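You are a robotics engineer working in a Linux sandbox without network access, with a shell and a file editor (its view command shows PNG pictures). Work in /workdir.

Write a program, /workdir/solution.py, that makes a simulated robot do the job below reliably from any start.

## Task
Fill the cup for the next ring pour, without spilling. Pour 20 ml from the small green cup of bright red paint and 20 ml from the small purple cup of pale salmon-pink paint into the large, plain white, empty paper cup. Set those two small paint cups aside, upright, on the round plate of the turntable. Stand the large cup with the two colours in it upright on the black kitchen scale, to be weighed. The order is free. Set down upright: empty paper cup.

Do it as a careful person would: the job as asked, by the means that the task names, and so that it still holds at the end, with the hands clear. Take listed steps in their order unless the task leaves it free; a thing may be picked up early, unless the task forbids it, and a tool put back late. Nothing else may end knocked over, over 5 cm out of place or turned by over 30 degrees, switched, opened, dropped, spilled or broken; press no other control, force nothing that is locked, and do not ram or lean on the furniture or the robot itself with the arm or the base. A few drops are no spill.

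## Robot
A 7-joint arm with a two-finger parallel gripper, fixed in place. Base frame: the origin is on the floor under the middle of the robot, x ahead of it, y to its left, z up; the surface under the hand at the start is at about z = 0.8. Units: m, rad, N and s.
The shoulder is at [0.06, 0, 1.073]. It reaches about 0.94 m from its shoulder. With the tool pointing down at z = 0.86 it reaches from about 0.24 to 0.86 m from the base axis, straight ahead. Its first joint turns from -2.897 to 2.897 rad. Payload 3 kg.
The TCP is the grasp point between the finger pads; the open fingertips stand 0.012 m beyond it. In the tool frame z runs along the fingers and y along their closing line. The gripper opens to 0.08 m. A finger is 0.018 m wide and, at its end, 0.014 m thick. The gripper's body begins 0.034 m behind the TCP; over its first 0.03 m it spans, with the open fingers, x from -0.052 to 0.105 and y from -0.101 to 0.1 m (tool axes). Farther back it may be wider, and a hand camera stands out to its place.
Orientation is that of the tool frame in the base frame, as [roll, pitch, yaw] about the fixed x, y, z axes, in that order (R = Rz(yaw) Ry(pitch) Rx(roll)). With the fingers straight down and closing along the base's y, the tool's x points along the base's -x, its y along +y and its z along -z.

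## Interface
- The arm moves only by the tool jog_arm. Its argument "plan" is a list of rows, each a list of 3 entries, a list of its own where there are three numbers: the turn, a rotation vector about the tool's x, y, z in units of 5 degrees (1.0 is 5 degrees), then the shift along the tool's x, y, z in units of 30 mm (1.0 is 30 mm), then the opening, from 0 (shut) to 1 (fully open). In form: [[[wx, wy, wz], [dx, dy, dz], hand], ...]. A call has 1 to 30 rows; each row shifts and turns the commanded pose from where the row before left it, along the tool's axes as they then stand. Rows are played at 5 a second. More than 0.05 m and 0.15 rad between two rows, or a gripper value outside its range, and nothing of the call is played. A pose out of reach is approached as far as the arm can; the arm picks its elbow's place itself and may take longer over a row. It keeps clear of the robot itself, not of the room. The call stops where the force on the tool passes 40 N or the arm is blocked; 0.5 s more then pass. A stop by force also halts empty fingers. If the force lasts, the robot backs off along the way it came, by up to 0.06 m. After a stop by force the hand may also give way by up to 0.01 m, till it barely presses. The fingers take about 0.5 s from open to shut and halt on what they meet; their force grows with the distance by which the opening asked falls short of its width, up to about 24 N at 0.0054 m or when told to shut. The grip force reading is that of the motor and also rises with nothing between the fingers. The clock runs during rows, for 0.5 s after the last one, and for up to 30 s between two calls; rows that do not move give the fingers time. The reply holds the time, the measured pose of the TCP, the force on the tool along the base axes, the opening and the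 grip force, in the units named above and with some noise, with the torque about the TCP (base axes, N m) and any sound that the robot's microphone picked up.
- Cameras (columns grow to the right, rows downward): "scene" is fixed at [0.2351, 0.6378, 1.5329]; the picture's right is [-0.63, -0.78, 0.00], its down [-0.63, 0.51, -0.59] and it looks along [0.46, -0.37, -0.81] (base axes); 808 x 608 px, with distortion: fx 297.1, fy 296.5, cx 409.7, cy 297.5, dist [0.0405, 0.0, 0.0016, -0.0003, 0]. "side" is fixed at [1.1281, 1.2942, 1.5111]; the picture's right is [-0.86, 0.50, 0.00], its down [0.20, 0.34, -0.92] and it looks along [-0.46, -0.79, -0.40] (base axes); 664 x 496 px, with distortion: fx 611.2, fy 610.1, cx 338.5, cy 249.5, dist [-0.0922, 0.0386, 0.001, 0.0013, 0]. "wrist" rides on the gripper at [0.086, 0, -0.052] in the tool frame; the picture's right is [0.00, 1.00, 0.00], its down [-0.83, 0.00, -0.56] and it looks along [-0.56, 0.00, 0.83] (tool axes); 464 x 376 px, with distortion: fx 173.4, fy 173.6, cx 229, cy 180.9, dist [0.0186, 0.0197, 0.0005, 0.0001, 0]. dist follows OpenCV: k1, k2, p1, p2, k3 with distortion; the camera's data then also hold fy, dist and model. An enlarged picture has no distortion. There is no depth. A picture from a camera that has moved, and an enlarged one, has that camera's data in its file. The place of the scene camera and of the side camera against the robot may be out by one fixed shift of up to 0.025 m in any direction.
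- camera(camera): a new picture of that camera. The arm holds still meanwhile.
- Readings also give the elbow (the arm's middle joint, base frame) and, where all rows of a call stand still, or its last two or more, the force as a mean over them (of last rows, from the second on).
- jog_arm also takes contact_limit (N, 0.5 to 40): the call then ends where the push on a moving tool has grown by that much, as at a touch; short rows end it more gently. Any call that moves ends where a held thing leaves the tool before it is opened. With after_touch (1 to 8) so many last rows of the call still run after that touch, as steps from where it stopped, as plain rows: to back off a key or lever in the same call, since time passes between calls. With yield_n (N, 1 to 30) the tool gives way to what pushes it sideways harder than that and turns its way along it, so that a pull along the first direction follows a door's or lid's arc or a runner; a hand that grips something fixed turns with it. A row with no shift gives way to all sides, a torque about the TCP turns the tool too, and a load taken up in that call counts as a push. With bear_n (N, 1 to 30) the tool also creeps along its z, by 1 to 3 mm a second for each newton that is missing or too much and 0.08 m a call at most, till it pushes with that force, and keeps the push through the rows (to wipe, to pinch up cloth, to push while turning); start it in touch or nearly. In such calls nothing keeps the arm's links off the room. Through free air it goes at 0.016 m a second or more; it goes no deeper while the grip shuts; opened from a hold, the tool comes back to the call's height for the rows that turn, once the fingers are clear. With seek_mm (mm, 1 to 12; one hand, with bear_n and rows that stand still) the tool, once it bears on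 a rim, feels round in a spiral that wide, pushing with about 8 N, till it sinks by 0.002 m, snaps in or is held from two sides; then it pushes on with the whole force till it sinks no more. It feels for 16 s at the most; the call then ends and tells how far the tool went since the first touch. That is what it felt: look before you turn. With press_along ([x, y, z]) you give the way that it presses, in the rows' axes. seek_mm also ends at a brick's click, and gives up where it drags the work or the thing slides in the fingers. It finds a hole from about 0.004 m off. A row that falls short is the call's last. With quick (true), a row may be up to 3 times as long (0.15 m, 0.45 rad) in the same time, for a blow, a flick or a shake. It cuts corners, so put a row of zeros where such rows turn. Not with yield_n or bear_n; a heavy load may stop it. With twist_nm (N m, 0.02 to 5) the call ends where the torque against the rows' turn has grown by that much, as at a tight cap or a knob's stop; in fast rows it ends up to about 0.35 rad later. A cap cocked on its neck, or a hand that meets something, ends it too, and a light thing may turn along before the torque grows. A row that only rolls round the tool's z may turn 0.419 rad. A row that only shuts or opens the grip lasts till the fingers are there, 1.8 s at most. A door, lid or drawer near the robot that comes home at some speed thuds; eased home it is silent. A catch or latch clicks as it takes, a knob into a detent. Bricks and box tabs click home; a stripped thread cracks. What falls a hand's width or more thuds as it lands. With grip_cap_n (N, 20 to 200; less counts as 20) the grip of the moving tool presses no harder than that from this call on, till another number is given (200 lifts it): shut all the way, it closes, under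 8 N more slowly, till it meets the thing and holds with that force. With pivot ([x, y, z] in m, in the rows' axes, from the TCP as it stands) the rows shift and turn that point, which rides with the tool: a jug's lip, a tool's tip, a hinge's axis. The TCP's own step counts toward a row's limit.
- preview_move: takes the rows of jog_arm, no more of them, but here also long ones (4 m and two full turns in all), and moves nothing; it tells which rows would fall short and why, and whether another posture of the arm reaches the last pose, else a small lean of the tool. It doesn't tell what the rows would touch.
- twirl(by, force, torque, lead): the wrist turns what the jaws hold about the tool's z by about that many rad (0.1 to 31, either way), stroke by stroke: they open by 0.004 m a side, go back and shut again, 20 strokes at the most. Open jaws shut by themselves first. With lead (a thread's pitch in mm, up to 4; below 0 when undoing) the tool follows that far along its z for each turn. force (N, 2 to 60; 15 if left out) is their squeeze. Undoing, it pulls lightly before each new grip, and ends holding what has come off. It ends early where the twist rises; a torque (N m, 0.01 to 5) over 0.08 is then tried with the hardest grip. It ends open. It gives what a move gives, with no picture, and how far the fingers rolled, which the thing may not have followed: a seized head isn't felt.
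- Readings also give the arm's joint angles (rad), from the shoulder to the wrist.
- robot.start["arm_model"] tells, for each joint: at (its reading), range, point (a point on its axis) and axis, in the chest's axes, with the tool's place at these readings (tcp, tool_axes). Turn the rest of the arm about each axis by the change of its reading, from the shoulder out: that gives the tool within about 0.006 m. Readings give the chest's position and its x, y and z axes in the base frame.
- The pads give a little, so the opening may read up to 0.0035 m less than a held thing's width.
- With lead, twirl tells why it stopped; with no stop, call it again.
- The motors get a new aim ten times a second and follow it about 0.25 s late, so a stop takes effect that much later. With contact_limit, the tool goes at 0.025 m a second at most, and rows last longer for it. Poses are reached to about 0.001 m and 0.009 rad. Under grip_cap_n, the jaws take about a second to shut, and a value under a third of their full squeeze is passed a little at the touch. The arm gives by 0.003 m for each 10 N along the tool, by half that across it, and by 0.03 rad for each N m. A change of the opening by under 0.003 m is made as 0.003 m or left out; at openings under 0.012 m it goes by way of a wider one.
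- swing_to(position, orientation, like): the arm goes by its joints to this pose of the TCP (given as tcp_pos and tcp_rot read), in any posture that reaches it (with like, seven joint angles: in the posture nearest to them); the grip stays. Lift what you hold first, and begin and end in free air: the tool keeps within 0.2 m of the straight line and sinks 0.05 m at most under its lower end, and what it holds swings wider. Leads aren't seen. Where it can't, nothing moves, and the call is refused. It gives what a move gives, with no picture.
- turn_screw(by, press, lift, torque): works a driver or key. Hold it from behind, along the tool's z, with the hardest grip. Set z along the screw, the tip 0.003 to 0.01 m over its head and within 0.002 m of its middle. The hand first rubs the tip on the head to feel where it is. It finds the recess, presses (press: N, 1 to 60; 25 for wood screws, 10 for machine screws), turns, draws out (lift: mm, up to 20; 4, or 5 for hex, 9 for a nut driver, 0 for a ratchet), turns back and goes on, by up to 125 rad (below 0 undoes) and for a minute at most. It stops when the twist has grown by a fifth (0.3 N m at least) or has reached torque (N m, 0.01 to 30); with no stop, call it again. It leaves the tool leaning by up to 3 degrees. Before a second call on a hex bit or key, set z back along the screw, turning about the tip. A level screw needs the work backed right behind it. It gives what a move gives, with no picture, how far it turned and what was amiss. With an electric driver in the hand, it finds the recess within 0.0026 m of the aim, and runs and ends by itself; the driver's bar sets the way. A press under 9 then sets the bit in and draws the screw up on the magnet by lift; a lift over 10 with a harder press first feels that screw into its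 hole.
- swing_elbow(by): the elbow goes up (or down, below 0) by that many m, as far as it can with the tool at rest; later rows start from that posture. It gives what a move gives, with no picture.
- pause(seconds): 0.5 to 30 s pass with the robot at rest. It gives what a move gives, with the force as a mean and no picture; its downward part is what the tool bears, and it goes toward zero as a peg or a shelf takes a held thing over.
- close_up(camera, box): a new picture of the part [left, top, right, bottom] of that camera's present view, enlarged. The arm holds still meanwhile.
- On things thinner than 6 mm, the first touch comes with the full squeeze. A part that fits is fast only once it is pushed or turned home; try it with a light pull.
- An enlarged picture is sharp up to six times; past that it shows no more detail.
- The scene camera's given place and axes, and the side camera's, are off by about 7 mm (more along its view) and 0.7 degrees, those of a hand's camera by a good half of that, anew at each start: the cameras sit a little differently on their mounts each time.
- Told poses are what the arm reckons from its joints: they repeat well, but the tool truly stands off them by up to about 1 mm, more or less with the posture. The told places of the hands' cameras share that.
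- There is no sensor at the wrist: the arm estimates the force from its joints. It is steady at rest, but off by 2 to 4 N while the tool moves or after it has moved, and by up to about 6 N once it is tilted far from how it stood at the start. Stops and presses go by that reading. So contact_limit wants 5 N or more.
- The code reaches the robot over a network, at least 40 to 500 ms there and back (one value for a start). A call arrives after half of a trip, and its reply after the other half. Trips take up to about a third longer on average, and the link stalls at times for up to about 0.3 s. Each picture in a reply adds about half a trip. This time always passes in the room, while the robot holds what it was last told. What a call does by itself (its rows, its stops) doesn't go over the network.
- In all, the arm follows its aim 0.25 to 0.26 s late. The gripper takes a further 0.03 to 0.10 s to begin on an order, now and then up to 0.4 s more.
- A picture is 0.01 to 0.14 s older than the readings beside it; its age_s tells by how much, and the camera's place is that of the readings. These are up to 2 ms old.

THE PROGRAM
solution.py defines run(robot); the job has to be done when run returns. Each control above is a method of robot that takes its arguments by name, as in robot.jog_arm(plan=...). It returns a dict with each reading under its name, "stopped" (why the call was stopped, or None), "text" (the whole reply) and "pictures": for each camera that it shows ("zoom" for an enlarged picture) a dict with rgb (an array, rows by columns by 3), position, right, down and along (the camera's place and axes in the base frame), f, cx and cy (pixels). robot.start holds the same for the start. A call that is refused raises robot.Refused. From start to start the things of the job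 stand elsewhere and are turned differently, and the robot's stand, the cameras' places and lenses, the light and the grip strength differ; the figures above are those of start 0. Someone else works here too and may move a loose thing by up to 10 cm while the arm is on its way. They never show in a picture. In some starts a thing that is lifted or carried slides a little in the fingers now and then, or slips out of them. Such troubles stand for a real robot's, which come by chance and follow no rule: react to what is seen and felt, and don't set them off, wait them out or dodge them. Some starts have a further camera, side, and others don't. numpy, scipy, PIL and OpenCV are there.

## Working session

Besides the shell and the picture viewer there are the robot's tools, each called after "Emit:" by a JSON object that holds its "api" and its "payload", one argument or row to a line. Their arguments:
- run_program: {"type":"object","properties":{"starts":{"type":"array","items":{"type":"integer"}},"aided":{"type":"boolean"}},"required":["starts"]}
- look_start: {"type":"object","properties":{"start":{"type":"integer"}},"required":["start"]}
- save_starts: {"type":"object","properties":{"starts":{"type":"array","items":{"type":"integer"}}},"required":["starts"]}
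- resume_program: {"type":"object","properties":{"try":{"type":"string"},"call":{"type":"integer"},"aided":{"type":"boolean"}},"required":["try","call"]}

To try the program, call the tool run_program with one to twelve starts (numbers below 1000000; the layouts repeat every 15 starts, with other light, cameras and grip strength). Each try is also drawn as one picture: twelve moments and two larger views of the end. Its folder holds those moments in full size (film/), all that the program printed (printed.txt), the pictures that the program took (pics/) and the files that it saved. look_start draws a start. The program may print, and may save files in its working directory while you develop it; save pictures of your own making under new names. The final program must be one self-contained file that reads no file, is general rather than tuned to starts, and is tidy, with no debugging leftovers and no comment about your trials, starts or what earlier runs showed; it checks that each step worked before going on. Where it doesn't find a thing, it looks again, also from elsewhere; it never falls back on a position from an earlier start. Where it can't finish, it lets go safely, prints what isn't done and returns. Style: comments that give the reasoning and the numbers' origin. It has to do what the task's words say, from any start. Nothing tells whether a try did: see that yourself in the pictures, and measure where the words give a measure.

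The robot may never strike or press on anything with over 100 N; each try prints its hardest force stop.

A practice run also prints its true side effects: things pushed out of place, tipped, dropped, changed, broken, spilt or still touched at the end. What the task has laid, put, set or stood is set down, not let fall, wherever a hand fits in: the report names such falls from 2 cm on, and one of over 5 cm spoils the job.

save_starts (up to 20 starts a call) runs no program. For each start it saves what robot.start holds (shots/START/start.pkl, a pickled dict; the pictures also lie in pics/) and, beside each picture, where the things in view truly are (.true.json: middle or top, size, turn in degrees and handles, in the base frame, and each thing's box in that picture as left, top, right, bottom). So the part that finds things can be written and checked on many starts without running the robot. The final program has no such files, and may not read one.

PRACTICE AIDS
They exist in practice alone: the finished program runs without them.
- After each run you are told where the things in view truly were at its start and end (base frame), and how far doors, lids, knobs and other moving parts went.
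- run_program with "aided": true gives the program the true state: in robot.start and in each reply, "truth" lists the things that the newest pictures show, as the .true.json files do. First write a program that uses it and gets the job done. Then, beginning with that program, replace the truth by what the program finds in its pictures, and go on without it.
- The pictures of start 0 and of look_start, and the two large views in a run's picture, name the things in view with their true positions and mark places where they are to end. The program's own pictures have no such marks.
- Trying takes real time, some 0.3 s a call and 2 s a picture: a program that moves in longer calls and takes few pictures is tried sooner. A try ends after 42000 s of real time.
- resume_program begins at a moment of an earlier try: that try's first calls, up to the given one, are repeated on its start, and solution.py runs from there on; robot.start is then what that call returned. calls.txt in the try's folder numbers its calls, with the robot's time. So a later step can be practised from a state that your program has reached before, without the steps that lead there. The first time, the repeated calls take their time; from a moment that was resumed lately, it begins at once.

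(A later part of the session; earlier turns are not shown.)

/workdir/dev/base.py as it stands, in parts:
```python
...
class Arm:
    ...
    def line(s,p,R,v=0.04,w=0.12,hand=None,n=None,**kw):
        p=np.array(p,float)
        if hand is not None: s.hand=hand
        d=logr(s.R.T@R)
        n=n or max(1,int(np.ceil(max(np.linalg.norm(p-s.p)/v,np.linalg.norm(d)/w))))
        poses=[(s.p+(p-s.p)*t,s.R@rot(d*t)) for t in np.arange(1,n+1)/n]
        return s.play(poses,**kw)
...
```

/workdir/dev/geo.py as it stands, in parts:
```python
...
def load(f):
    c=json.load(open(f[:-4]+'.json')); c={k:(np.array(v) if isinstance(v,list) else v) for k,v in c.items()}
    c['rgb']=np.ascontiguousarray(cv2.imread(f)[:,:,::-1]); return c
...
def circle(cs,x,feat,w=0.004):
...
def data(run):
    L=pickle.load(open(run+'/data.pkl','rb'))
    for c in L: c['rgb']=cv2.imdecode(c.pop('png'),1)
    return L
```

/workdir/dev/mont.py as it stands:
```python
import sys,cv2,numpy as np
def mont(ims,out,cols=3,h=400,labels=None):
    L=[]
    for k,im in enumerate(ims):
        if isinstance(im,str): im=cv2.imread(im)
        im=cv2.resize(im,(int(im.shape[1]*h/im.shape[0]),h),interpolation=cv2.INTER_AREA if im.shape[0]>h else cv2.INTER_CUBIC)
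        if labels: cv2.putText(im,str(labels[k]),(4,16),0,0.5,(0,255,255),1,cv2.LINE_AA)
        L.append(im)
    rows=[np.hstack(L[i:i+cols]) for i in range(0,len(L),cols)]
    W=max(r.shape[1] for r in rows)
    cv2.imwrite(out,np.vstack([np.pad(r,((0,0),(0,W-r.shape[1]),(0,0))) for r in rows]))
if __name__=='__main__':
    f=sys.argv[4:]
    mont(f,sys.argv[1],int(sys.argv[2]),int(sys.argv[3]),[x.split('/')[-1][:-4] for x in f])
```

```bash
cd /workdir; mkdir -p src
cat > src/10_geometry.py <<'EOF'
# ------------------------------------------------------------------ geometry

UP = np.array([0.0, 0.0, 1.0])
DOWN = np.diag([-1.0, 1.0, -1.0])      # fingers down, camera on the robot's side
SHOULDER = np.array([0.06, 0.0, 1.073])


def rot(vector):
    return Rotation.from_rotvec(vector).as_matrix()


def rotvec(matrix):
    return Rotation.from_matrix(matrix).as_rotvec()


def wrap(angle, low=-np.pi):
    return (angle - low) % (2 * np.pi) + low


def unit(vectors):
    return vectors / np.linalg.norm(vectors, axis=-1, keepdims=True)


def heading(angle):
    return np.stack([np.cos(angle), np.sin(angle), np.zeros_like(angle)], -1)


def bearing(point):
    return np.arctan2(point[1] - SHOULDER[1], point[0] - SHOULDER[0])


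def span(a, b=SHOULDER):
    """Level distance between points."""
    return np.linalg.norm((np.asarray(a) - b)[..., :2], axis=-1)


def at_height(point, z):
    return np.array([point[0], point[1], z])


def tool(yaw, pitch=0.0):
    """Tool axes with a level closing line. The camera looks towards yaw;
    a positive pitch leans the hand that way too, which lifts the camera."""
    return rot(UP * yaw) @ rot([0.0, pitch, 0.0]) @ DOWN


class Pose:
    """A place p and axes R; pose @ pose chains them, pose(points) maps points."""

    def __init__(self, p, R=np.eye(3)):
        self.p, self.R = np.array(p, float), np.array(R, float)

    def __matmul__(self, other):
        return Pose(self(other.p), self.R @ other.R)

    def __call__(self, points):
        return np.asarray(points) @ self.R.T + self.p

    def inverse(self):
        return Pose(-self.R.T @ self.p, self.R.T)

    def shifted(self, by):
        return Pose(self.p + by, self.R)

    @property
    def yaw(self):
        return np.arctan2(self.R[1, 0], self.R[0, 0])

    @property
    def tilt(self):
        return np.arccos(np.clip(self.R[2, 2], -1, 1))


def standing(point, yaw=0.0):
    return Pose(point, rot(UP * yaw))
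EOF
cat > src/20_picture.py <<'EOF'
# ------------------------------------------------------------------ pictures


class Picture:
    """A picture with its camera. mount corrects the told place of the camera:
    a shift and a turn, both in the camera's own axes."""

    def __init__(self, data, mount=np.zeros(6)):
        self.data = data
        self.rgb = np.asarray(data["rgb"], np.float32)
        axes = np.array([data["right"], data["down"], data["along"]], float).T
        self.eye = Pose(data["position"], axes) @ Pose(mount[:3], rot(mount[3:]))
        self.size = np.array(self.rgb.shape[1::-1])

    def depth(self, points):
        return (np.asarray(points) - self.eye.p) @ self.eye.R[:, 2]

    def project(self, points):
        return lens(self.data, self.eye.inverse()(points))

    def sample(self, image, pixels):
        """Values of an image of this size at pixels; NaN outside it."""
        flat = np.asarray(pixels, np.float32).reshape(-1, pixels.shape[-2], 2)
        values = cv2.remap(image, flat, None, cv2.INTER_LINEAR, borderValue=(np.nan,) * 3)
        return values.reshape(pixels.shape[:-1] + image.shape[2:])

    def colours(self, points):
        return self.sample(self.rgb, self.project(points))


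def lens(data, local):
    """Pixels of points that are given in the camera's axes (OpenCV's model)."""
    z = np.maximum(local[..., 2], 1e-3)
    x, y = local[..., 0] / z, local[..., 1] / z
    if data.get("dist") is not None:
        k1, k2, p1, p2, k3 = data["dist"]
        r = np.minimum(x * x + y * y, 4.0)      # the polynomial holds no farther out
        gain = 1 + r * (k1 + r * (k2 + r * k3))
        x, y = (x * gain + 2 * p1 * x * y + p2 * (r + 2 * x * x),
                y * gain + 2 * p2 * x * y + p1 * (r + 2 * y * y))
    return np.stack([data["f"] * x + data["cx"], data.get("fy", data["f"]) * y + data["cy"]], -1)


def grid(frame, half_x, half_y, step):
    """Points of the frame's xy plane, as an image with rows along y."""
    nx, ny = round(half_x / step), round(half_y / step)
    x, y = np.meshgrid(np.arange(-nx, nx + 1) * step, np.arange(-ny, ny + 1) * step)
    return frame(np.stack([x, y, np.zeros_like(x)], -1))


def blur(image, sigma):
    return cv2.GaussianBlur(image, (0, 0), sigma)


def across(picture, outline, offsets):
    """Pixels on lines across a closed outline, at offsets in metres (outward
    above 0); also the lines' directions and the pixels in a metre."""
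    pixels = picture.project(outline)
    along = unit(np.roll(pixels, -1, 0) - np.roll(pixels, 1, 0))
    normal = np.c_[along[:, 1], -along[:, 0]]
    normal *= np.sign(np.sum(normal * (pixels - pixels.mean(0))))
    scale = picture.data["f"] / picture.depth(outline)
    return pixels[:, None] + (normal * scale[:, None])[:, None] * offsets[:, None], normal, scale


class Trace:
    """Where a cup's rim shows next to an outline that is about right. The rolled
    rim is a white line about 2 mm wide, so it is lighter than what lies 2 mm to
    either side; the green channel sets it off best from red paint."""

    STEP, SIDE = 0.0002, 10

    def __init__(self, picture, outline, reach):
        n, side = round(reach / self.STEP) + self.SIDE, self.SIDE
        pixels, self.normal, self.scale = across(picture, outline, np.arange(-n, n + 1) * self.STEP)
        green = np.log(picture.sample(blur(picture.rgb[..., 1], 0.8), pixels) + 15)
        green = ndimage.uniform_filter1d(np.nan_to_num(green, nan=9.0), 5, axis=1)
        middle = green[:, side:-side]
        inner, outer = middle - green[:, :-2 * side], middle - green[:, 2 * side:]
        ridge = np.where(middle < 6, np.minimum(inner, outer) + 0.05 * np.clip(inner + outer, -1, 1), -1)
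        rows, best = np.arange(len(outline)), ridge.argmax(1)
        self.pixels = pixels[rows, best + side]
        self.found = ridge[rows, best] > 0.02

    def misses(self, pixels):
        """How far, in metres, projected outline points lie off the found rim."""
        return np.sum((pixels - self.pixels) * self.normal, 1) / self.scale * self.found

    def share(self, pixels):
        """The part of the outline that lies on the rim, to 0.6 mm."""
        return np.mean(self.found & (np.abs(self.misses(pixels)) < 0.0006))


def robust_fit(misses, start):
    """Least squares over misses in metres that gives up on those far over 0.4 mm."""
    return least_squares(lambda x: 1000 * misses(x), start, loss="cauchy", f_scale=0.4, x_scale="jac").x
EOF
cat > src/00_head.py <<'EOF'
import cv2
import numpy as np
from scipy import ndimage
from scipy.optimize import least_squares
from scipy.spatial.transform import Rotation
EOF
cat > dev/lib.py <<'EOF'
import sys,glob,pickle,json,time
sys.path.insert(0,'/workdir/dev')
for f in sorted(glob.glob('/workdir/src/*.py')): exec(compile(open(f).read(),f,'exec'))
from geo import data, load
from mont import mont
np.set_printoptions(precision=4, suppress=True, linewidth=170)
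def truths(L):
    T={}
    for c in L:
        for t in c['truth'] or []: T[t['name']]=t
    return T
def draw(pic,pts,im=None,col=(0,255,0)):
    im=np.ascontiguousarray(pic.rgb[...,::-1].astype('u1')) if im is None else im
    for u in pic.project(pts).reshape(-1,2):
        if np.all(np.abs(u)<5000): cv2.circle(im,(int(u[0]*16),int(u[1]*16)),12,col,-1,cv2.LINE_AA,4)
    return im
EOF
python3 - <<'EOF'
exec(open('dev/lib.py').read())
ring=heading(np.linspace(0,2*np.pi,90,endpoint=False))
mounts={}
for i in range(12):
    L=data(f'runs/009_start{i}'); T=truths(L); big=np.array(T['empty pouring cup']['centre']); big[2]=0.883
    C=[c for c in L if c['tag']=='cal']; t=time.time()
    traces=[]
    for c in C:
        pic=Picture(c); x=np.zeros(3)
        # coarse
        best=max(((Trace(pic,big+[dx,dy,0]+0.0418*ring,0.003).found.mean(),dx,dy) for dx in np.arange(-3,4)*0.004 for dy in np.arange(-3,4)*0.004))
        x=big+[best[1],best[2],0]
        for reach in (0.006,0.003,0.0015):
            tr=Trace(pic,x+0.0418*ring,reach); x=robust_fit(lambda x:tr.misses(pic.project(x+0.0418*ring)),x)
        traces.append(tr)
    def misses(x):
        return np.concatenate([tr.misses(Picture.project(type('P',(),dict(data=c,eye=Picture(dict(c,rgb=c['rgb'][:1,:1]),x[:6]).eye)),x[6:9]+x[9]*ring)) for c,tr in zip(C,traces)]+[x[:3]*0.1,x[3:6]*0.06])
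    x=robust_fit(misses,np.r_[np.zeros(6),big,0.0418]); m=np.abs(misses(x))
    print(i,'mount',x[:3]*1000,np.degrees(x[3:6]),'cup',(x[6:9]-big)*1000,'r',round(x[9]*1000,2),'res',round(np.median(m)*1000,2),[round(t.found.mean(),2) for t in traces][:0],round(time.time()-t,1))
    mounts[i]=x[:6]
pickle.dump(mounts,open('dev/mounts.pkl','wb'))
EOF
```

```text
0 mount [ 1.0639 -0.3043  3.4326] [-0.3142 -0.1286 -0.0787] cup [0.8807 1.6698 1.8676] r 41.62 res 0.1 [] 0.2
1 mount [ 3.4163 -0.9929 -1.1886] [-0.3461  0.3057  0.2574] cup [ 0.854  -2.0068  1.1097] r 41.51 res 0.07 [] 0.2
2 mount [ 0.5782 -0.4274 -2.4944] [ 0.1045 -0.4333  0.2197] cup [1.6233 0.7357 0.8027] r 41.64 res 0.06 [] 0.2
3 mount [0.2042 2.4282 0.6954] [-0.053  -0.3983 -0.2971] cup [-1.2731  0.4782  1.5015] r 41.8 res 0.11 [] 0.2
4 mount [ 0.8287 -5.1891 -8.1175] [ 0.2352 -0.1923  0.0007] cup [-0.4653  0.6445  1.8457] r 41.74 res 0.07 [] 0.2
5 mount [-1.136   1.8863  0.2074] [0.1027 0.316  0.4054] cup [-1.0075 -1.2487  1.5375] r 41.74 res 0.08 [] 0.2
6 mount [ 2.132  -1.088  -9.6706] [-0.1269  0.4985 -0.4575] cup [-1.3339  0.0783  0.8951] r 41.66 res 0.08 [] 0.2
7 mount [  4.1562  -1.413  -10.5159] [-0.1046 -0.2039 -0.1192] cup [-2.0446  1.2386  1.8609] r 41.86 res 0.07 [] 0.2
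8 mount [ -0.7603   1.2946 -12.7237] [-0.1124 -0.3274  0.4513] cup [ 0.1967 -0.8109  1.5935] r 41.67 res 0.07 [] 0.2
9 mount [-2.8294 -0.1406 -8.1936] [-0.1234 -0.1365 -0.0464] cup [ 1.0777 -0.574   1.3727] r 41.65 res 0.05 [] 0.2
10 mount [ 2.2292 -1.945  -1.4716] [-0.4458 -0.2696  0.1218] cup [-0.5048  0.1113  3.0855] r 41.4 res 0.15 [] 0.2
11 mount [-5.0611 -0.2995 -2.9799] [ 0.1665 -0.1151  0.1441] cup [-0.9404 -1.242   1.8306] r 41.83 res 0.08 [] 0.2
```

```bash
cd /workdir; python3 - <<'EOF'
exec(open('dev/lib.py').read())
mounts=pickle.load(open('dev/mounts.pkl','rb'))
rows=[]
for n in ('salmon paint cup','red paint cup'):
    ims=[]
    for i in range(12):
        L=data(f'runs/009_start{i}'); T=truths(L); t=T[n]
        pic=Picture([c for c in L if c['tag']==n][0],mounts[i])
        ims.append(np.nan_to_num(pic.colours(grid(standing(at_height(t['centre'],0.8545),np.radians(t['yaw'])),0.05,0.05,0.0004)))[::-1,:,::-1].astype('u1'))
    rows+=ims[:11]+[np.mean(ims,0).astype('u1')]
mont(rows,'v/a.png',6,251)
EOF
```

```text
(no output)
```

View /workdir/v/a.png

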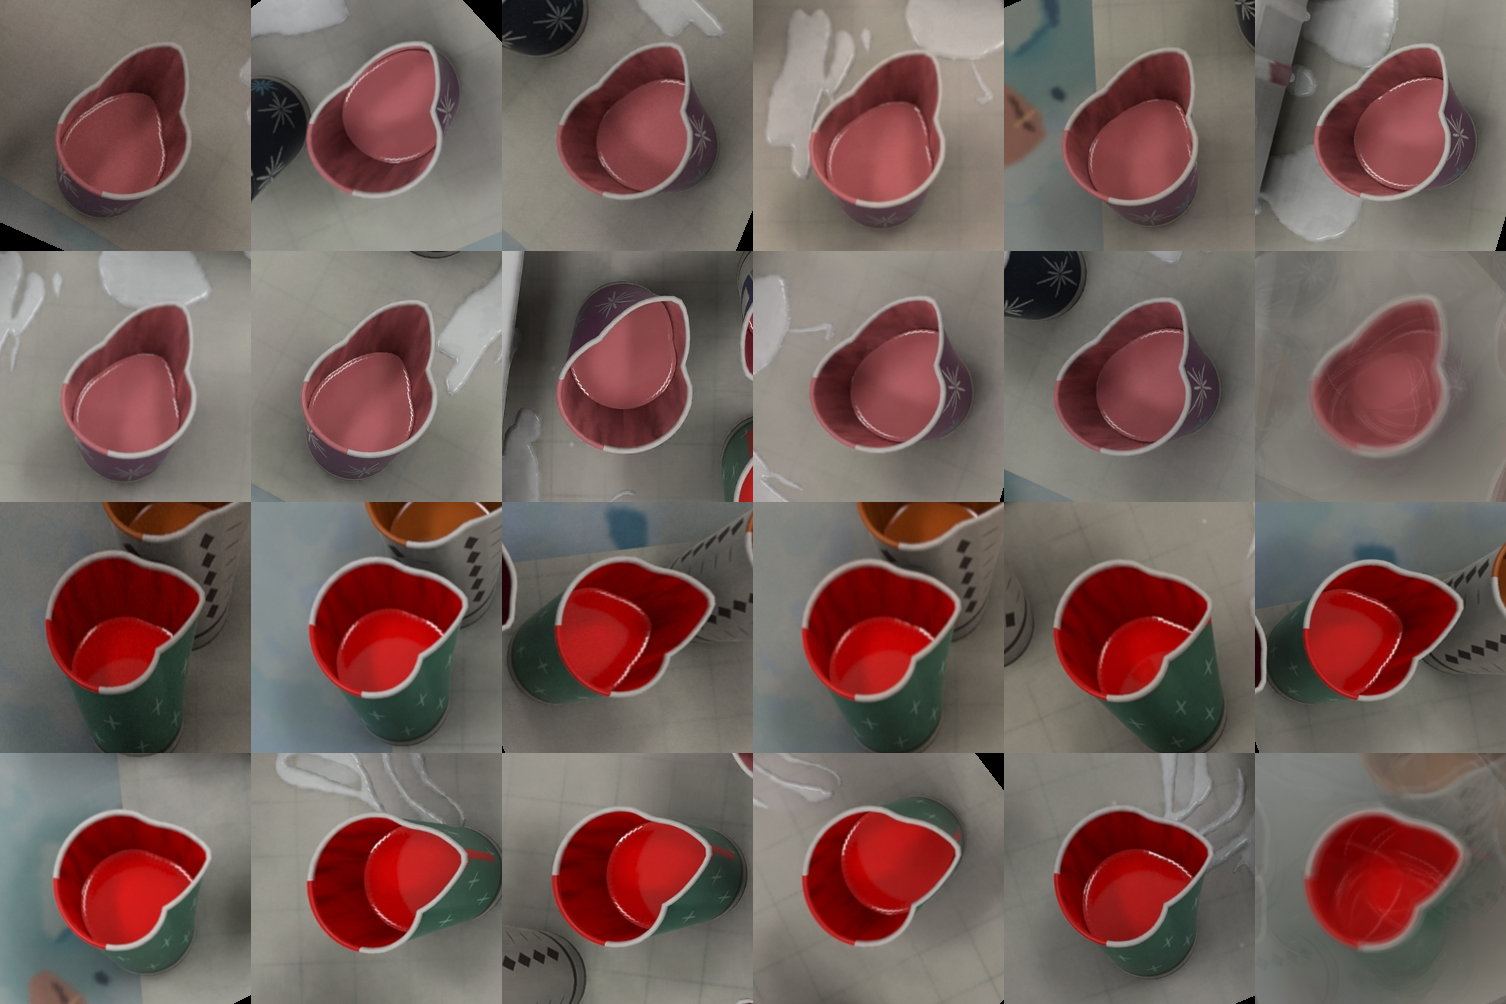

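```bash
cd /workdir; cat > dev/shape.py <<'EOF'
exec(open('dev/lib.py').read())
from scipy.interpolate import CubicSpline
mounts=pickle.load(open('dev/mounts.pkl','rb'))
N=36; ang=np.arange(N)*2*np.pi/N; fine=np.arange(144)*2*np.pi/144
def outline(r,z,a=fine):
    f=lambda v:CubicSpline(np.r_[ang,2*np.pi],np.r_[v,v[0]],bc_type='periodic')(a)
    return heading(a)*f(r)[:,None]+UP*f(z)[:,None]
out={}; ims=[]
for n,off,back_ in (('salmon paint cup',55,0.004),('red paint cup',10,0.004)):
    pics=[];poses=[];start=[]
    for i in range(12):
        L=data(f'runs/009_start{i}'); t=truths(L)[n]
        for c in [c for c in L if c['tag']==n]:
            pics.append(Picture(c,mounts[i])); start.append(i)
        yaw=np.radians(t['yaw']+off); poses.append(np.r_[np.array(t['centre'][:2])-back_*heading(yaw)[:2],0.8,yaw])
    poses=np.array(poses); p0=poses.copy()
    d=np.abs(wrap(ang)); r=np.interp(np.degrees(d),[0,20,45,90,180],[0.038,0.031,0.0235,0.025,0.025]); z=np.full(N,0.0545)
    for reach in (0.005,0.004,0.003,0.002,0.0015,0.0012):
        O=outline(r,z)
        tr=[Trace(p,standing(poses[i][:3],poses[i][3])(O),reach) for p,i in zip(pics,start)]
        def misses(x):
            r,z,P=x[:N],x[N:2*N],x[2*N:].reshape(-1,4); O=outline(r,z)
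            d2=lambda v:np.roll(v,1)+np.roll(v,-1)-2*v
            w=np.where(d>1.4,4,0.3)
            return np.concatenate([t.misses(p.project(standing(P[i][:3],P[i][3])(O))) for t,p,i in zip(tr,pics,start)]+[d2(r)*w,d2(z)*2,((P-p0)*[0.3,0.3,1,0.01]).ravel()])
        x=robust_fit(misses,np.r_[r,z,poses.ravel()]); r,z,poses=x[:N],x[N:2*N],x[2*N:].reshape(-1,4)
    O=outline(r,z)
    print(n,'\nr',np.round(r*1000,1),'\nz',np.round(z*1000,1)); print('share',[round(t.share(p.project(standing(poses[i][:3],poses[i][3])(O))),2) for t,p,i in zip(tr,pics,start)])
    print('found by angle',np.round(np.mean([t.found for t in tr],0)[::4],1))
    print(((poses-p0)*[1000,1000,1000,57.3]).round(1).T)
    out[n]=(r,z,poses)
    for k in (0,2,4,16):
        P=standing(poses[start[k]][:3],poses[start[k]][3]); im=draw(pics[k],P(O[::2])); ims.append(draw(pics[k],P(0.02*heading(fine[::3])),im,(255,255,0)))
pickle.dump(out,open('dev/shapes.pkl','wb')); mont(ims,'v/a.png',4,340)
EOF
python3 dev/shape.py | sed 's/np.float64//g'
```

```text
salmon paint cup 
r [40.7 37.8 33.7 29.1 25.1 22.2 20.2 20.2 20.4 21.1 22.  22.9 23.8 24.6 25.4 26.1 26.2 26.3 26.3 26.3 26.3 26.5 26.8 27.2 27.5 27.9 28.2 28.5 28.7 28.6 28.2 27.2 26.4
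 29.3 33.3 37.6] 
z [55.2 55.3 55.3 55.3 55.2 55.2 55.1 55.1 55.  55.  54.9 54.8 55.7 56.9 58.  59.1 58.5 57.8 57.2 56.4 55.7 55.5 55.5 55.5 55.4 55.4 55.5 55.5 55.4 55.4 55.3 55.4 55.4
 55.4 55.4 55.3]
share [(0.99), (1.0), (0.8), (0.83), (0.81), (0.79), (0.87), (0.9), (0.83), (0.88), (0.85), (0.83), (0.88), (0.9), (0.95), (0.97), (0.83), (0.84), (0.77), (0.77), (0.53), (0.63), (0.76), (0.76)]
found by angle [1.  1.  1.  1.  1.  1.  1.  1.  1.  1.  1.  1.  0.8 0.5 0.4 0.4 0.5 0.4 0.4 0.5 0.5 1.  1.  1.  1.  1.  1.  1.  1.  1.  1.  1.  1.  1.  1.  1. ]
[[ 0.8  0.3  1.4 -2.  -1.  -1.2 -2.2 -2.9  0.4 -0.1 -0.3 -1.3]
 [ 1.  -1.6 -0.3 -0.1 -0.2 -0.7 -0.4  1.5 -0.5 -0.4  0.4 -0.6]
 [ 0.  -1.9 -0.2  0.2 -0.4  0.2 -1.1  0.4 -1.7 -0.   3.9  0.1]
 [-0.1  0.1  0.3  0.4  0.4  0.   0.5 -0.2  0.2 -0.4 -0.2 -0.5]]
red paint cup 
r [33.8 37.5 35.7 33.3 30.7 28.4 28.  28.8 29.  28.8 28.5 28.1 27.7 27.3 26.9 26.7 26.5 28.5 28.5 28.4 28.4 28.5 28.5 28.5 28.5 26.2 25.7 25.3 24.8 23.9 22.9 21.8 20.7
 22.6 25.5 29. ] 
z [54.9 54.9 54.9 54.9 54.9 54.9 54.8 54.9 54.9 55.  55.1 55.2 55.2 55.3 55.3 55.3 55.2 54.9 54.5 54.5 54.5 54.5 54.4 54.1 53.7 54.6 54.6 54.7 54.8 54.9 55.  55.1 55.
 55.  54.9 54.9]
share [(0.9), (0.84), (0.92), (0.91), (0.87), (0.9), (0.86), (0.84), (0.96), (0.92), (0.82), (0.89), (0.81), (0.79), (0.99), (0.99), (0.91), (0.98), (0.97), (0.97), (0.88), (0.77), (0.9), (0.85)]
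found by angle [1.  1.  1.  1.  1.  1.  1.  1.  1.  1.  1.  1.  1.  1.  1.  1.  1.  0.8 0.8 0.8 0.8 0.5 0.3 0.5 0.7 1.  1.  1.  1.  1.  1.  1.  1.  1.  1.  1. ]
[[ 1.1 -0.   1.8 -2.1 -1.3 -0.9 -2.  -3.8 -1.2  0.2 -0.4 -1.3]
 [ 0.8 -3.6 -1.  -0.6  0.2 -2.1 -0.4  2.8  0.4  0.5 -1.3 -1.6]
 [ 0.1 -1.7  0.3 -0.1 -1.2  0.9 -1.3  0.3 -0.  -1.1  0.2 -0.3]
 [-0.4 -0.8 -0.3 -0.3 -0.2 -0.3 -0.3 -0.7 -0.2 -0.3 -0.8 -0.6]]
```

View /workdir/v/a.png

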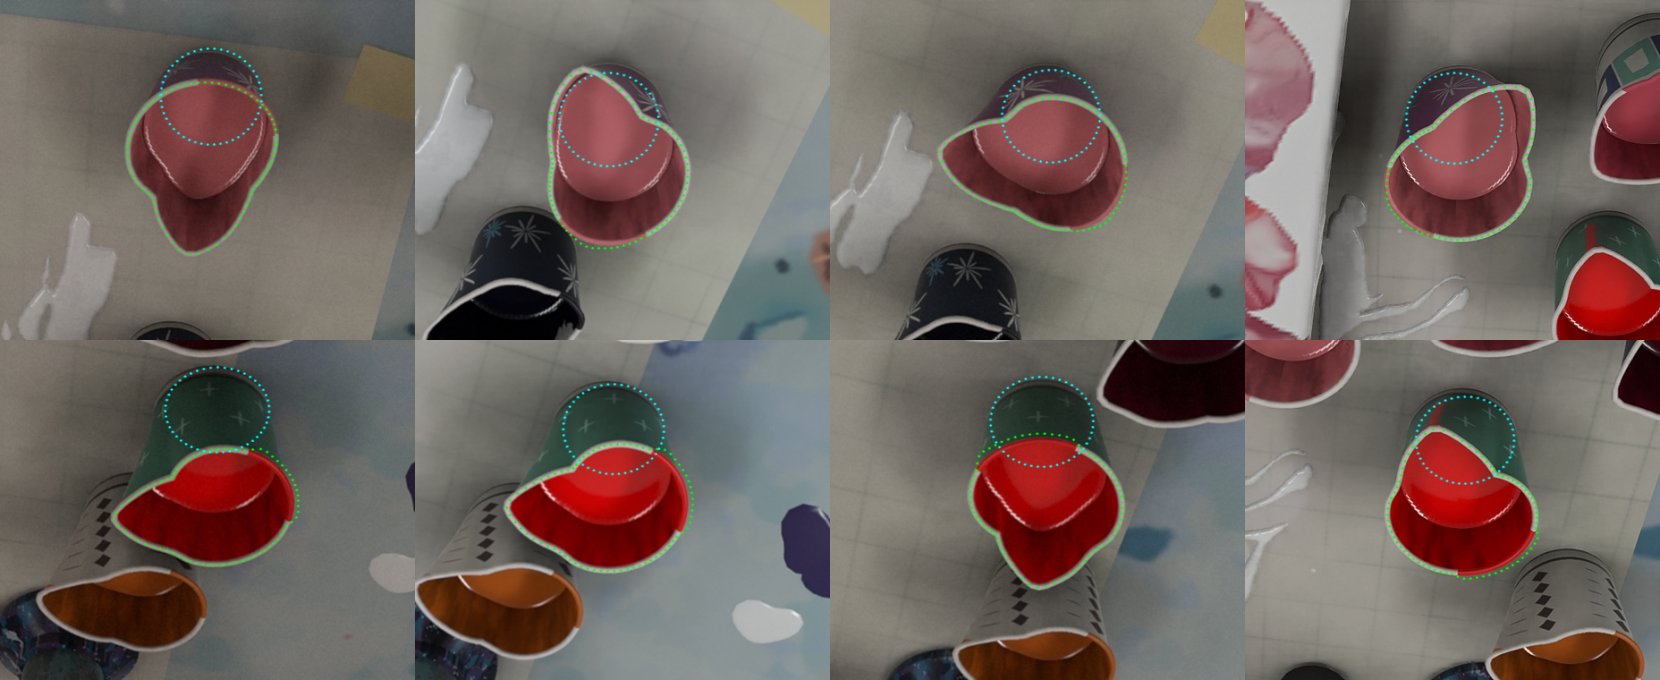

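```bash
cd /workdir; cat > dev/shape2.py <<'EOF'
exec(open('dev/lib.py').read())
from scipy.interpolate import CubicSpline, PchipInterpolator
mounts=pickle.load(open('dev/mounts.pkl','rb')); S=pickle.load(open('dev/shapes.pkl','rb'))
ang=np.arange(36)*2*np.pi/36; ims=[]
for n,bad in (('salmon paint cup',range(12,21)),('red paint cup',range(17,25))):
    r,z,poses=S[n]; good=np.array([k for k in range(36) if k not in bad])
    P=heading(ang)[:,:2]*r[:,None]
    body=[k for k in good if 8<=k<=29]
    x=least_squares(lambda x:np.linalg.norm(P[body]-x[:2],axis=1)-x[2],[0,0,0.025]).x
    sp=CubicSpline(np.r_[ang[good],2*np.pi],np.r_[r[good],r[0]],bc_type='periodic'); f=np.linspace(0,2*np.pi,720,endpoint=False)
    Q=heading(f)[:,:2]*sp(f)[:,None]-x[:2]; rr=np.linalg.norm(Q,axis=1); aa=np.arctan2(Q[:,1],Q[:,0]); tip=aa[rr.argmax()]
    tab=np.interp(ang,(aa-tip)%(2*np.pi),rr,period=2*np.pi)
    print(n,x*1000,np.degrees(tip),'painted',np.degrees((aa[[bad[0]*20-10,bad[-1]*20+10]]-tip)%(2*np.pi)))
    print(np.round(tab*1000,1).tolist())
    for i in (0,1,2,7,8):
        L=data(f'runs/009_start{i}'); pic=Picture([c for c in L if c['tag']==n][0],mounts[i])
        F=standing(poses[i][:3],poses[i][3])@standing([x[0],x[1],0],tip)
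        t=truths(L)[n]; print('   true centre in cup frame',F.inverse()(t['centre'])*1000,wrap(F.yaw-np.radians(t['yaw']))*57.3)
        im=draw(pic,F(heading(ang)*tab[:,None]+UP*0.055)); ims.append(draw(pic,F(0.0205*heading(f[::15])),im,(255,255,0))[30:330,70:400])
mont(ims,'v/a.png',5,300)
EOF
python3 dev/shape2.py
```

```text
salmon paint cup [ 0.1609 -3.4494 24.981 ] 5.867070538646835 painted [106.2964 191.869 ]
[40.7, 38.2, 34.7, 30.8, 27.3, 24.7, 23.1, 23.5, 24.2, 25.1, 26.0, 26.7, 27.1, 27.2, 27.1, 26.9, 26.5, 26.1, 25.7, 25.3, 25.0, 24.8, 24.7, 24.7, 24.8, 24.9, 25.0, 25.2, 25.3, 25.3, 25.1, 24.4, 24.1, 27.5, 32.2, 37.4]
   true centre in cup frame [ 3.3209  2.0468 26.9724] 60.77502186365751
   true centre in cup frame [ 3.432   1.6232 28.8636] 60.95674035089612
   true centre in cup frame [ 3.5938  1.6967 27.234 ] 61.207524026207686
   true centre in cup frame [ 7.0638  1.5976 26.6117] 60.637283206665636
   true centre in cup frame [ 4.7774  2.7855 28.653 ] 61.09042088768174
red paint cup [ 0.6319  1.6766 26.7546] 8.103370491861474 painted [160.7227 237.1732]
[36.7, 34.4, 31.9, 29.2, 26.8, 26.2, 26.9, 27.2, 27.2, 27.0, 26.8, 26.6, 26.5, 26.4, 26.4, 26.5, 26.7, 27.0, 27.3, 27.7, 28.0, 28.2, 28.4, 28.3, 28.0, 27.5, 27.0, 26.3, 25.2, 23.9, 22.4, 21.5, 23.6, 26.1, 29.3, 33.7]
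   true centre in cup frame [ 3.5119 -3.3677 26.9067] 17.752249592409225
   true centre in cup frame [-0.3355 -0.9615 28.6984] 17.3331779071584
   true centre in cup frame [ 1.5677 -0.7963 26.712 ] 17.754880947264315
   true centre in cup frame [ 0.1974  1.6242 26.6708] 17.391449981675454
   true centre in cup frame [ 2.2272 -1.2608 27.0452] 17.94955750779615
```

View /workdir/v/a.png

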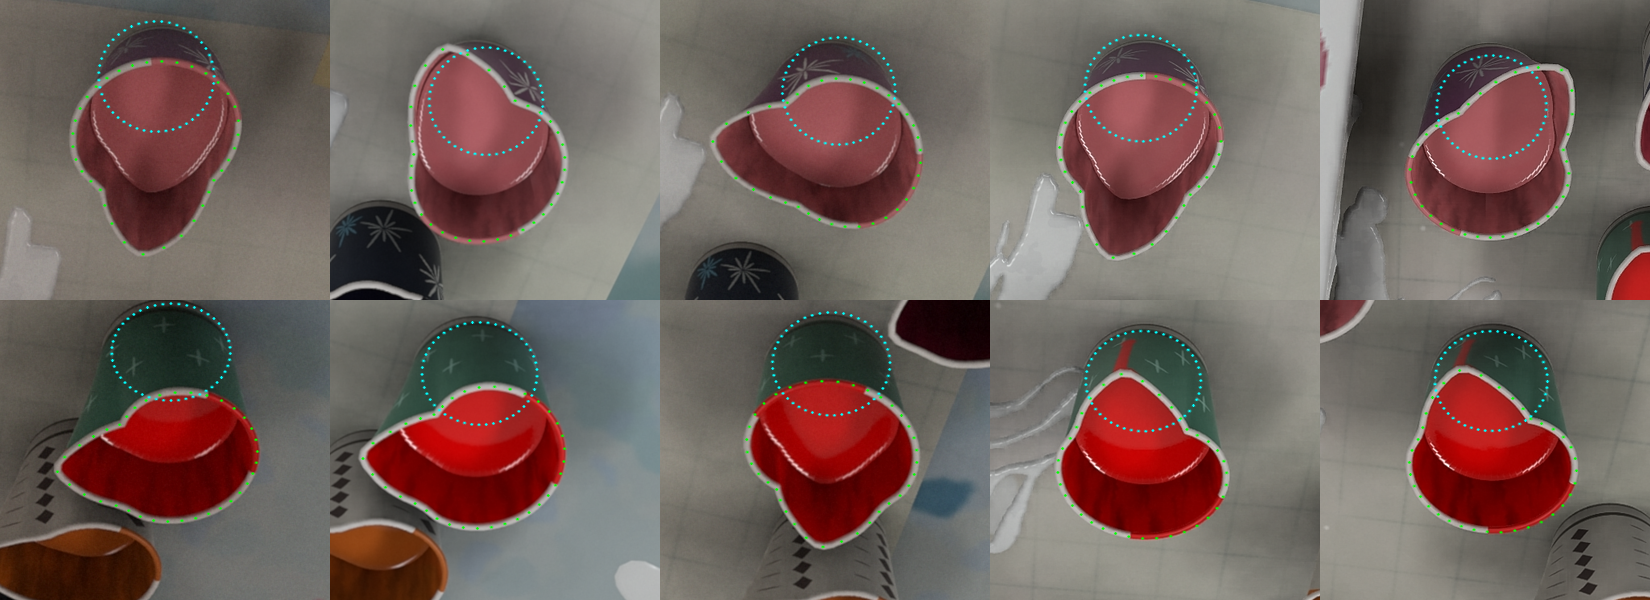

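```bash
cd /workdir && ls && wc -l src/* dev/*.py && cat src/*.py
```

```text
dev
pics
runs
shots
solution.py
src
start0
v
    5 src/00_head.py
   75 src/10_geometry.py
   96 src/20_picture.py
   59 dev/base.py
   63 dev/collect.py
   39 dev/geo.py
   16 dev/lib.py
   14 dev/mont.py
   34 dev/shape.py
   20 dev/shape2.py
  421 total
import cv2
import numpy as np
from scipy import ndimage
from scipy.optimize import least_squares
from scipy.spatial.transform import Rotation
# ------------------------------------------------------------------ geometry

UP = np.array([0.0, 0.0, 1.0])
DOWN = np.diag([-1.0, 1.0, -1.0])      # fingers down, camera on the robot's side
SHOULDER = np.array([0.06, 0.0, 1.073])


def rot(vector):
    return Rotation.from_rotvec(vector).as_matrix()


def rotvec(matrix):
    return Rotation.from_matrix(matrix).as_rotvec()


def wrap(angle, low=-np.pi):
    return (angle - low) % (2 * np.pi) + low


def unit(vectors):
    return vectors / np.linalg.norm(vectors, axis=-1, keepdims=True)


def heading(angle):
    return np.stack([np.cos(angle), np.sin(angle), np.zeros_like(angle)], -1)


def bearing(point):
    return np.arctan2(point[1] - SHOULDER[1], point[0] - SHOULDER[0])


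def span(a, b=SHOULDER):
    """Level distance between points."""
    return np.linalg.norm((np.asarray(a) - b)[..., :2], axis=-1)


def at_height(point, z):
    return np.array([point[0], point[1], z])


def tool(yaw, pitch=0.0):
    """Tool axes with a level closing line. The camera looks towards yaw;
    a positive pitch leans the hand that way too, which lifts the camera."""
    return rot(UP * yaw) @ rot([0.0, pitch, 0.0]) @ DOWN


class Pose:
    """A place p and axes R; pose @ pose chains them, pose(points) maps points."""

    def __init__(self, p, R=np.eye(3)):
        self.p, self.R = np.array(p, float), np.array(R, float)

    def __matmul__(self, other):
        return Pose(self(other.p), self.R @ other.R)

    def __call__(self, points):
        return np.asarray(points) @ self.R.T + self.p

    def inverse(self):
        return Pose(-self.R.T @ self.p, self.R.T)

    def shifted(self, by):
        return Pose(self.p + by, self.R)

    @property
    def yaw(self):
        return np.arctan2(self.R[1, 0], self.R[0, 0])

    @property
    def tilt(self):
        return np.arccos(np.clip(self.R[2, 2], -1, 1))


def standing(point, yaw=0.0):
    return Pose(point, rot(UP * yaw))
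# ------------------------------------------------------------------ pictures


class Picture:
    """A picture with its camera. mount corrects the told place of the camera:
    a shift and a turn, both in the camera's own axes."""

    def __init__(self, data, mount=np.zeros(6)):
        self.data = data
        self.rgb = np.asarray(data["rgb"], np.float32)
        axes = np.array([data["right"], data["down"], data["along"]], float).T
        self.eye = Pose(data["position"], axes) @ Pose(mount[:3], rot(mount[3:]))
        self.size = np.array(self.rgb.shape[1::-1])

    def depth(self, points):
        return (np.asarray(points) - self.eye.p) @ self.eye.R[:, 2]

    def project(self, points):
        return lens(self.data, self.eye.inverse()(points))

    def sample(self, image, pixels):
        """Values of an image of this size at pixels; NaN outside it."""
        flat = np.asarray(pixels, np.float32).reshape(-1, pixels.shape[-2], 2)
        values = cv2.remap(image, flat, None, cv2.INTER_LINEAR, borderValue=(np.nan,) * 3)
        return values.reshape(pixels.shape[:-1] + image.shape[2:])

    def colours(self, points):
        return self.sample(self.rgb, self.project(points))


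def lens(data, local):
    """Pixels of points that are given in the camera's axes (OpenCV's model)."""
    z = np.maximum(local[..., 2], 1e-3)
    x, y = local[..., 0] / z, local[..., 1] / z
    if data.get("dist") is not None:
        k1, k2, p1, p2, k3 = data["dist"]
        r = np.minimum(x * x + y * y, 4.0)      # the polynomial holds no farther out
        gain = 1 + r * (k1 + r * (k2 + r * k3))
        x, y = (x * gain + 2 * p1 * x * y + p2 * (r + 2 * x * x),
                y * gain + 2 * p2 * x * y + p1 * (r + 2 * y * y))
    return np.stack([data["f"] * x + data["cx"], data.get("fy", data["f"]) * y + data["cy"]], -1)


def grid(frame, half_x, half_y, step):
    """Points of the frame's xy plane, as an image with rows along y."""
    nx, ny = round(half_x / step), round(half_y / step)
    x, y = np.meshgrid(np.arange(-nx, nx + 1) * step, np.arange(-ny, ny + 1) * step)
    return frame(np.stack([x, y, np.zeros_like(x)], -1))


def blur(image, sigma):
    return cv2.GaussianBlur(image, (0, 0), sigma)


def across(picture, outline, offsets):
    """Pixels on lines across a closed outline, at offsets in metres (outward
    above 0); also the lines' directions and the pixels in a metre."""
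    pixels = picture.project(outline)
    along = unit(np.roll(pixels, -1, 0) - np.roll(pixels, 1, 0))
    normal = np.c_[along[:, 1], -along[:, 0]]
    normal *= np.sign(np.sum(normal * (pixels - pixels.mean(0))))
    scale = picture.data["f"] / picture.depth(outline)
    return pixels[:, None] + (normal * scale[:, None])[:, None] * offsets[:, None], normal, scale


class Trace:
    """Where a cup's rim shows next to an outline that is about right. The rolled
    rim is a white line about 2 mm wide, so it is lighter than what lies 2 mm to
    either side; the green channel sets it off best from red paint."""

    STEP, SIDE = 0.0002, 10

    def __init__(self, picture, outline, reach):
        n, side = round(reach / self.STEP) + self.SIDE, self.SIDE
        pixels, self.normal, self.scale = across(picture, outline, np.arange(-n, n + 1) * self.STEP)
        green = np.log(picture.sample(blur(picture.rgb[..., 1], 0.8), pixels) + 15)
        green = ndimage.uniform_filter1d(np.nan_to_num(green, nan=9.0), 5, axis=1)
        middle = green[:, side:-side]
        inner, outer = middle - green[:, :-2 * side], middle - green[:, 2 * side:]
        ridge = np.where(middle < 6, np.minimum(inner, outer) + 0.05 * np.clip(inner + outer, -1, 1), -1)
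        rows, best = np.arange(len(outline)), ridge.argmax(1)
        self.pixels = pixels[rows, best + side]
        self.found = ridge[rows, best] > 0.02

    def misses(self, pixels):
        """How far, in metres, projected outline points lie off the found rim."""
        return np.sum((pixels - self.pixels) * self.normal, 1) / self.scale * self.found

    def share(self, pixels):
        """The part of the outline that lies on the rim, to 0.6 mm."""
        return np.mean(self.found & (np.abs(self.misses(pixels)) < 0.0006))


def robust_fit(misses, start):
    """Least squares over misses in metres that gives up on those far over 0.4 mm."""
    return least_squares(lambda x: 1000 * misses(x), start, loss="cauchy", f_scale=0.4, x_scale="jac").x
```

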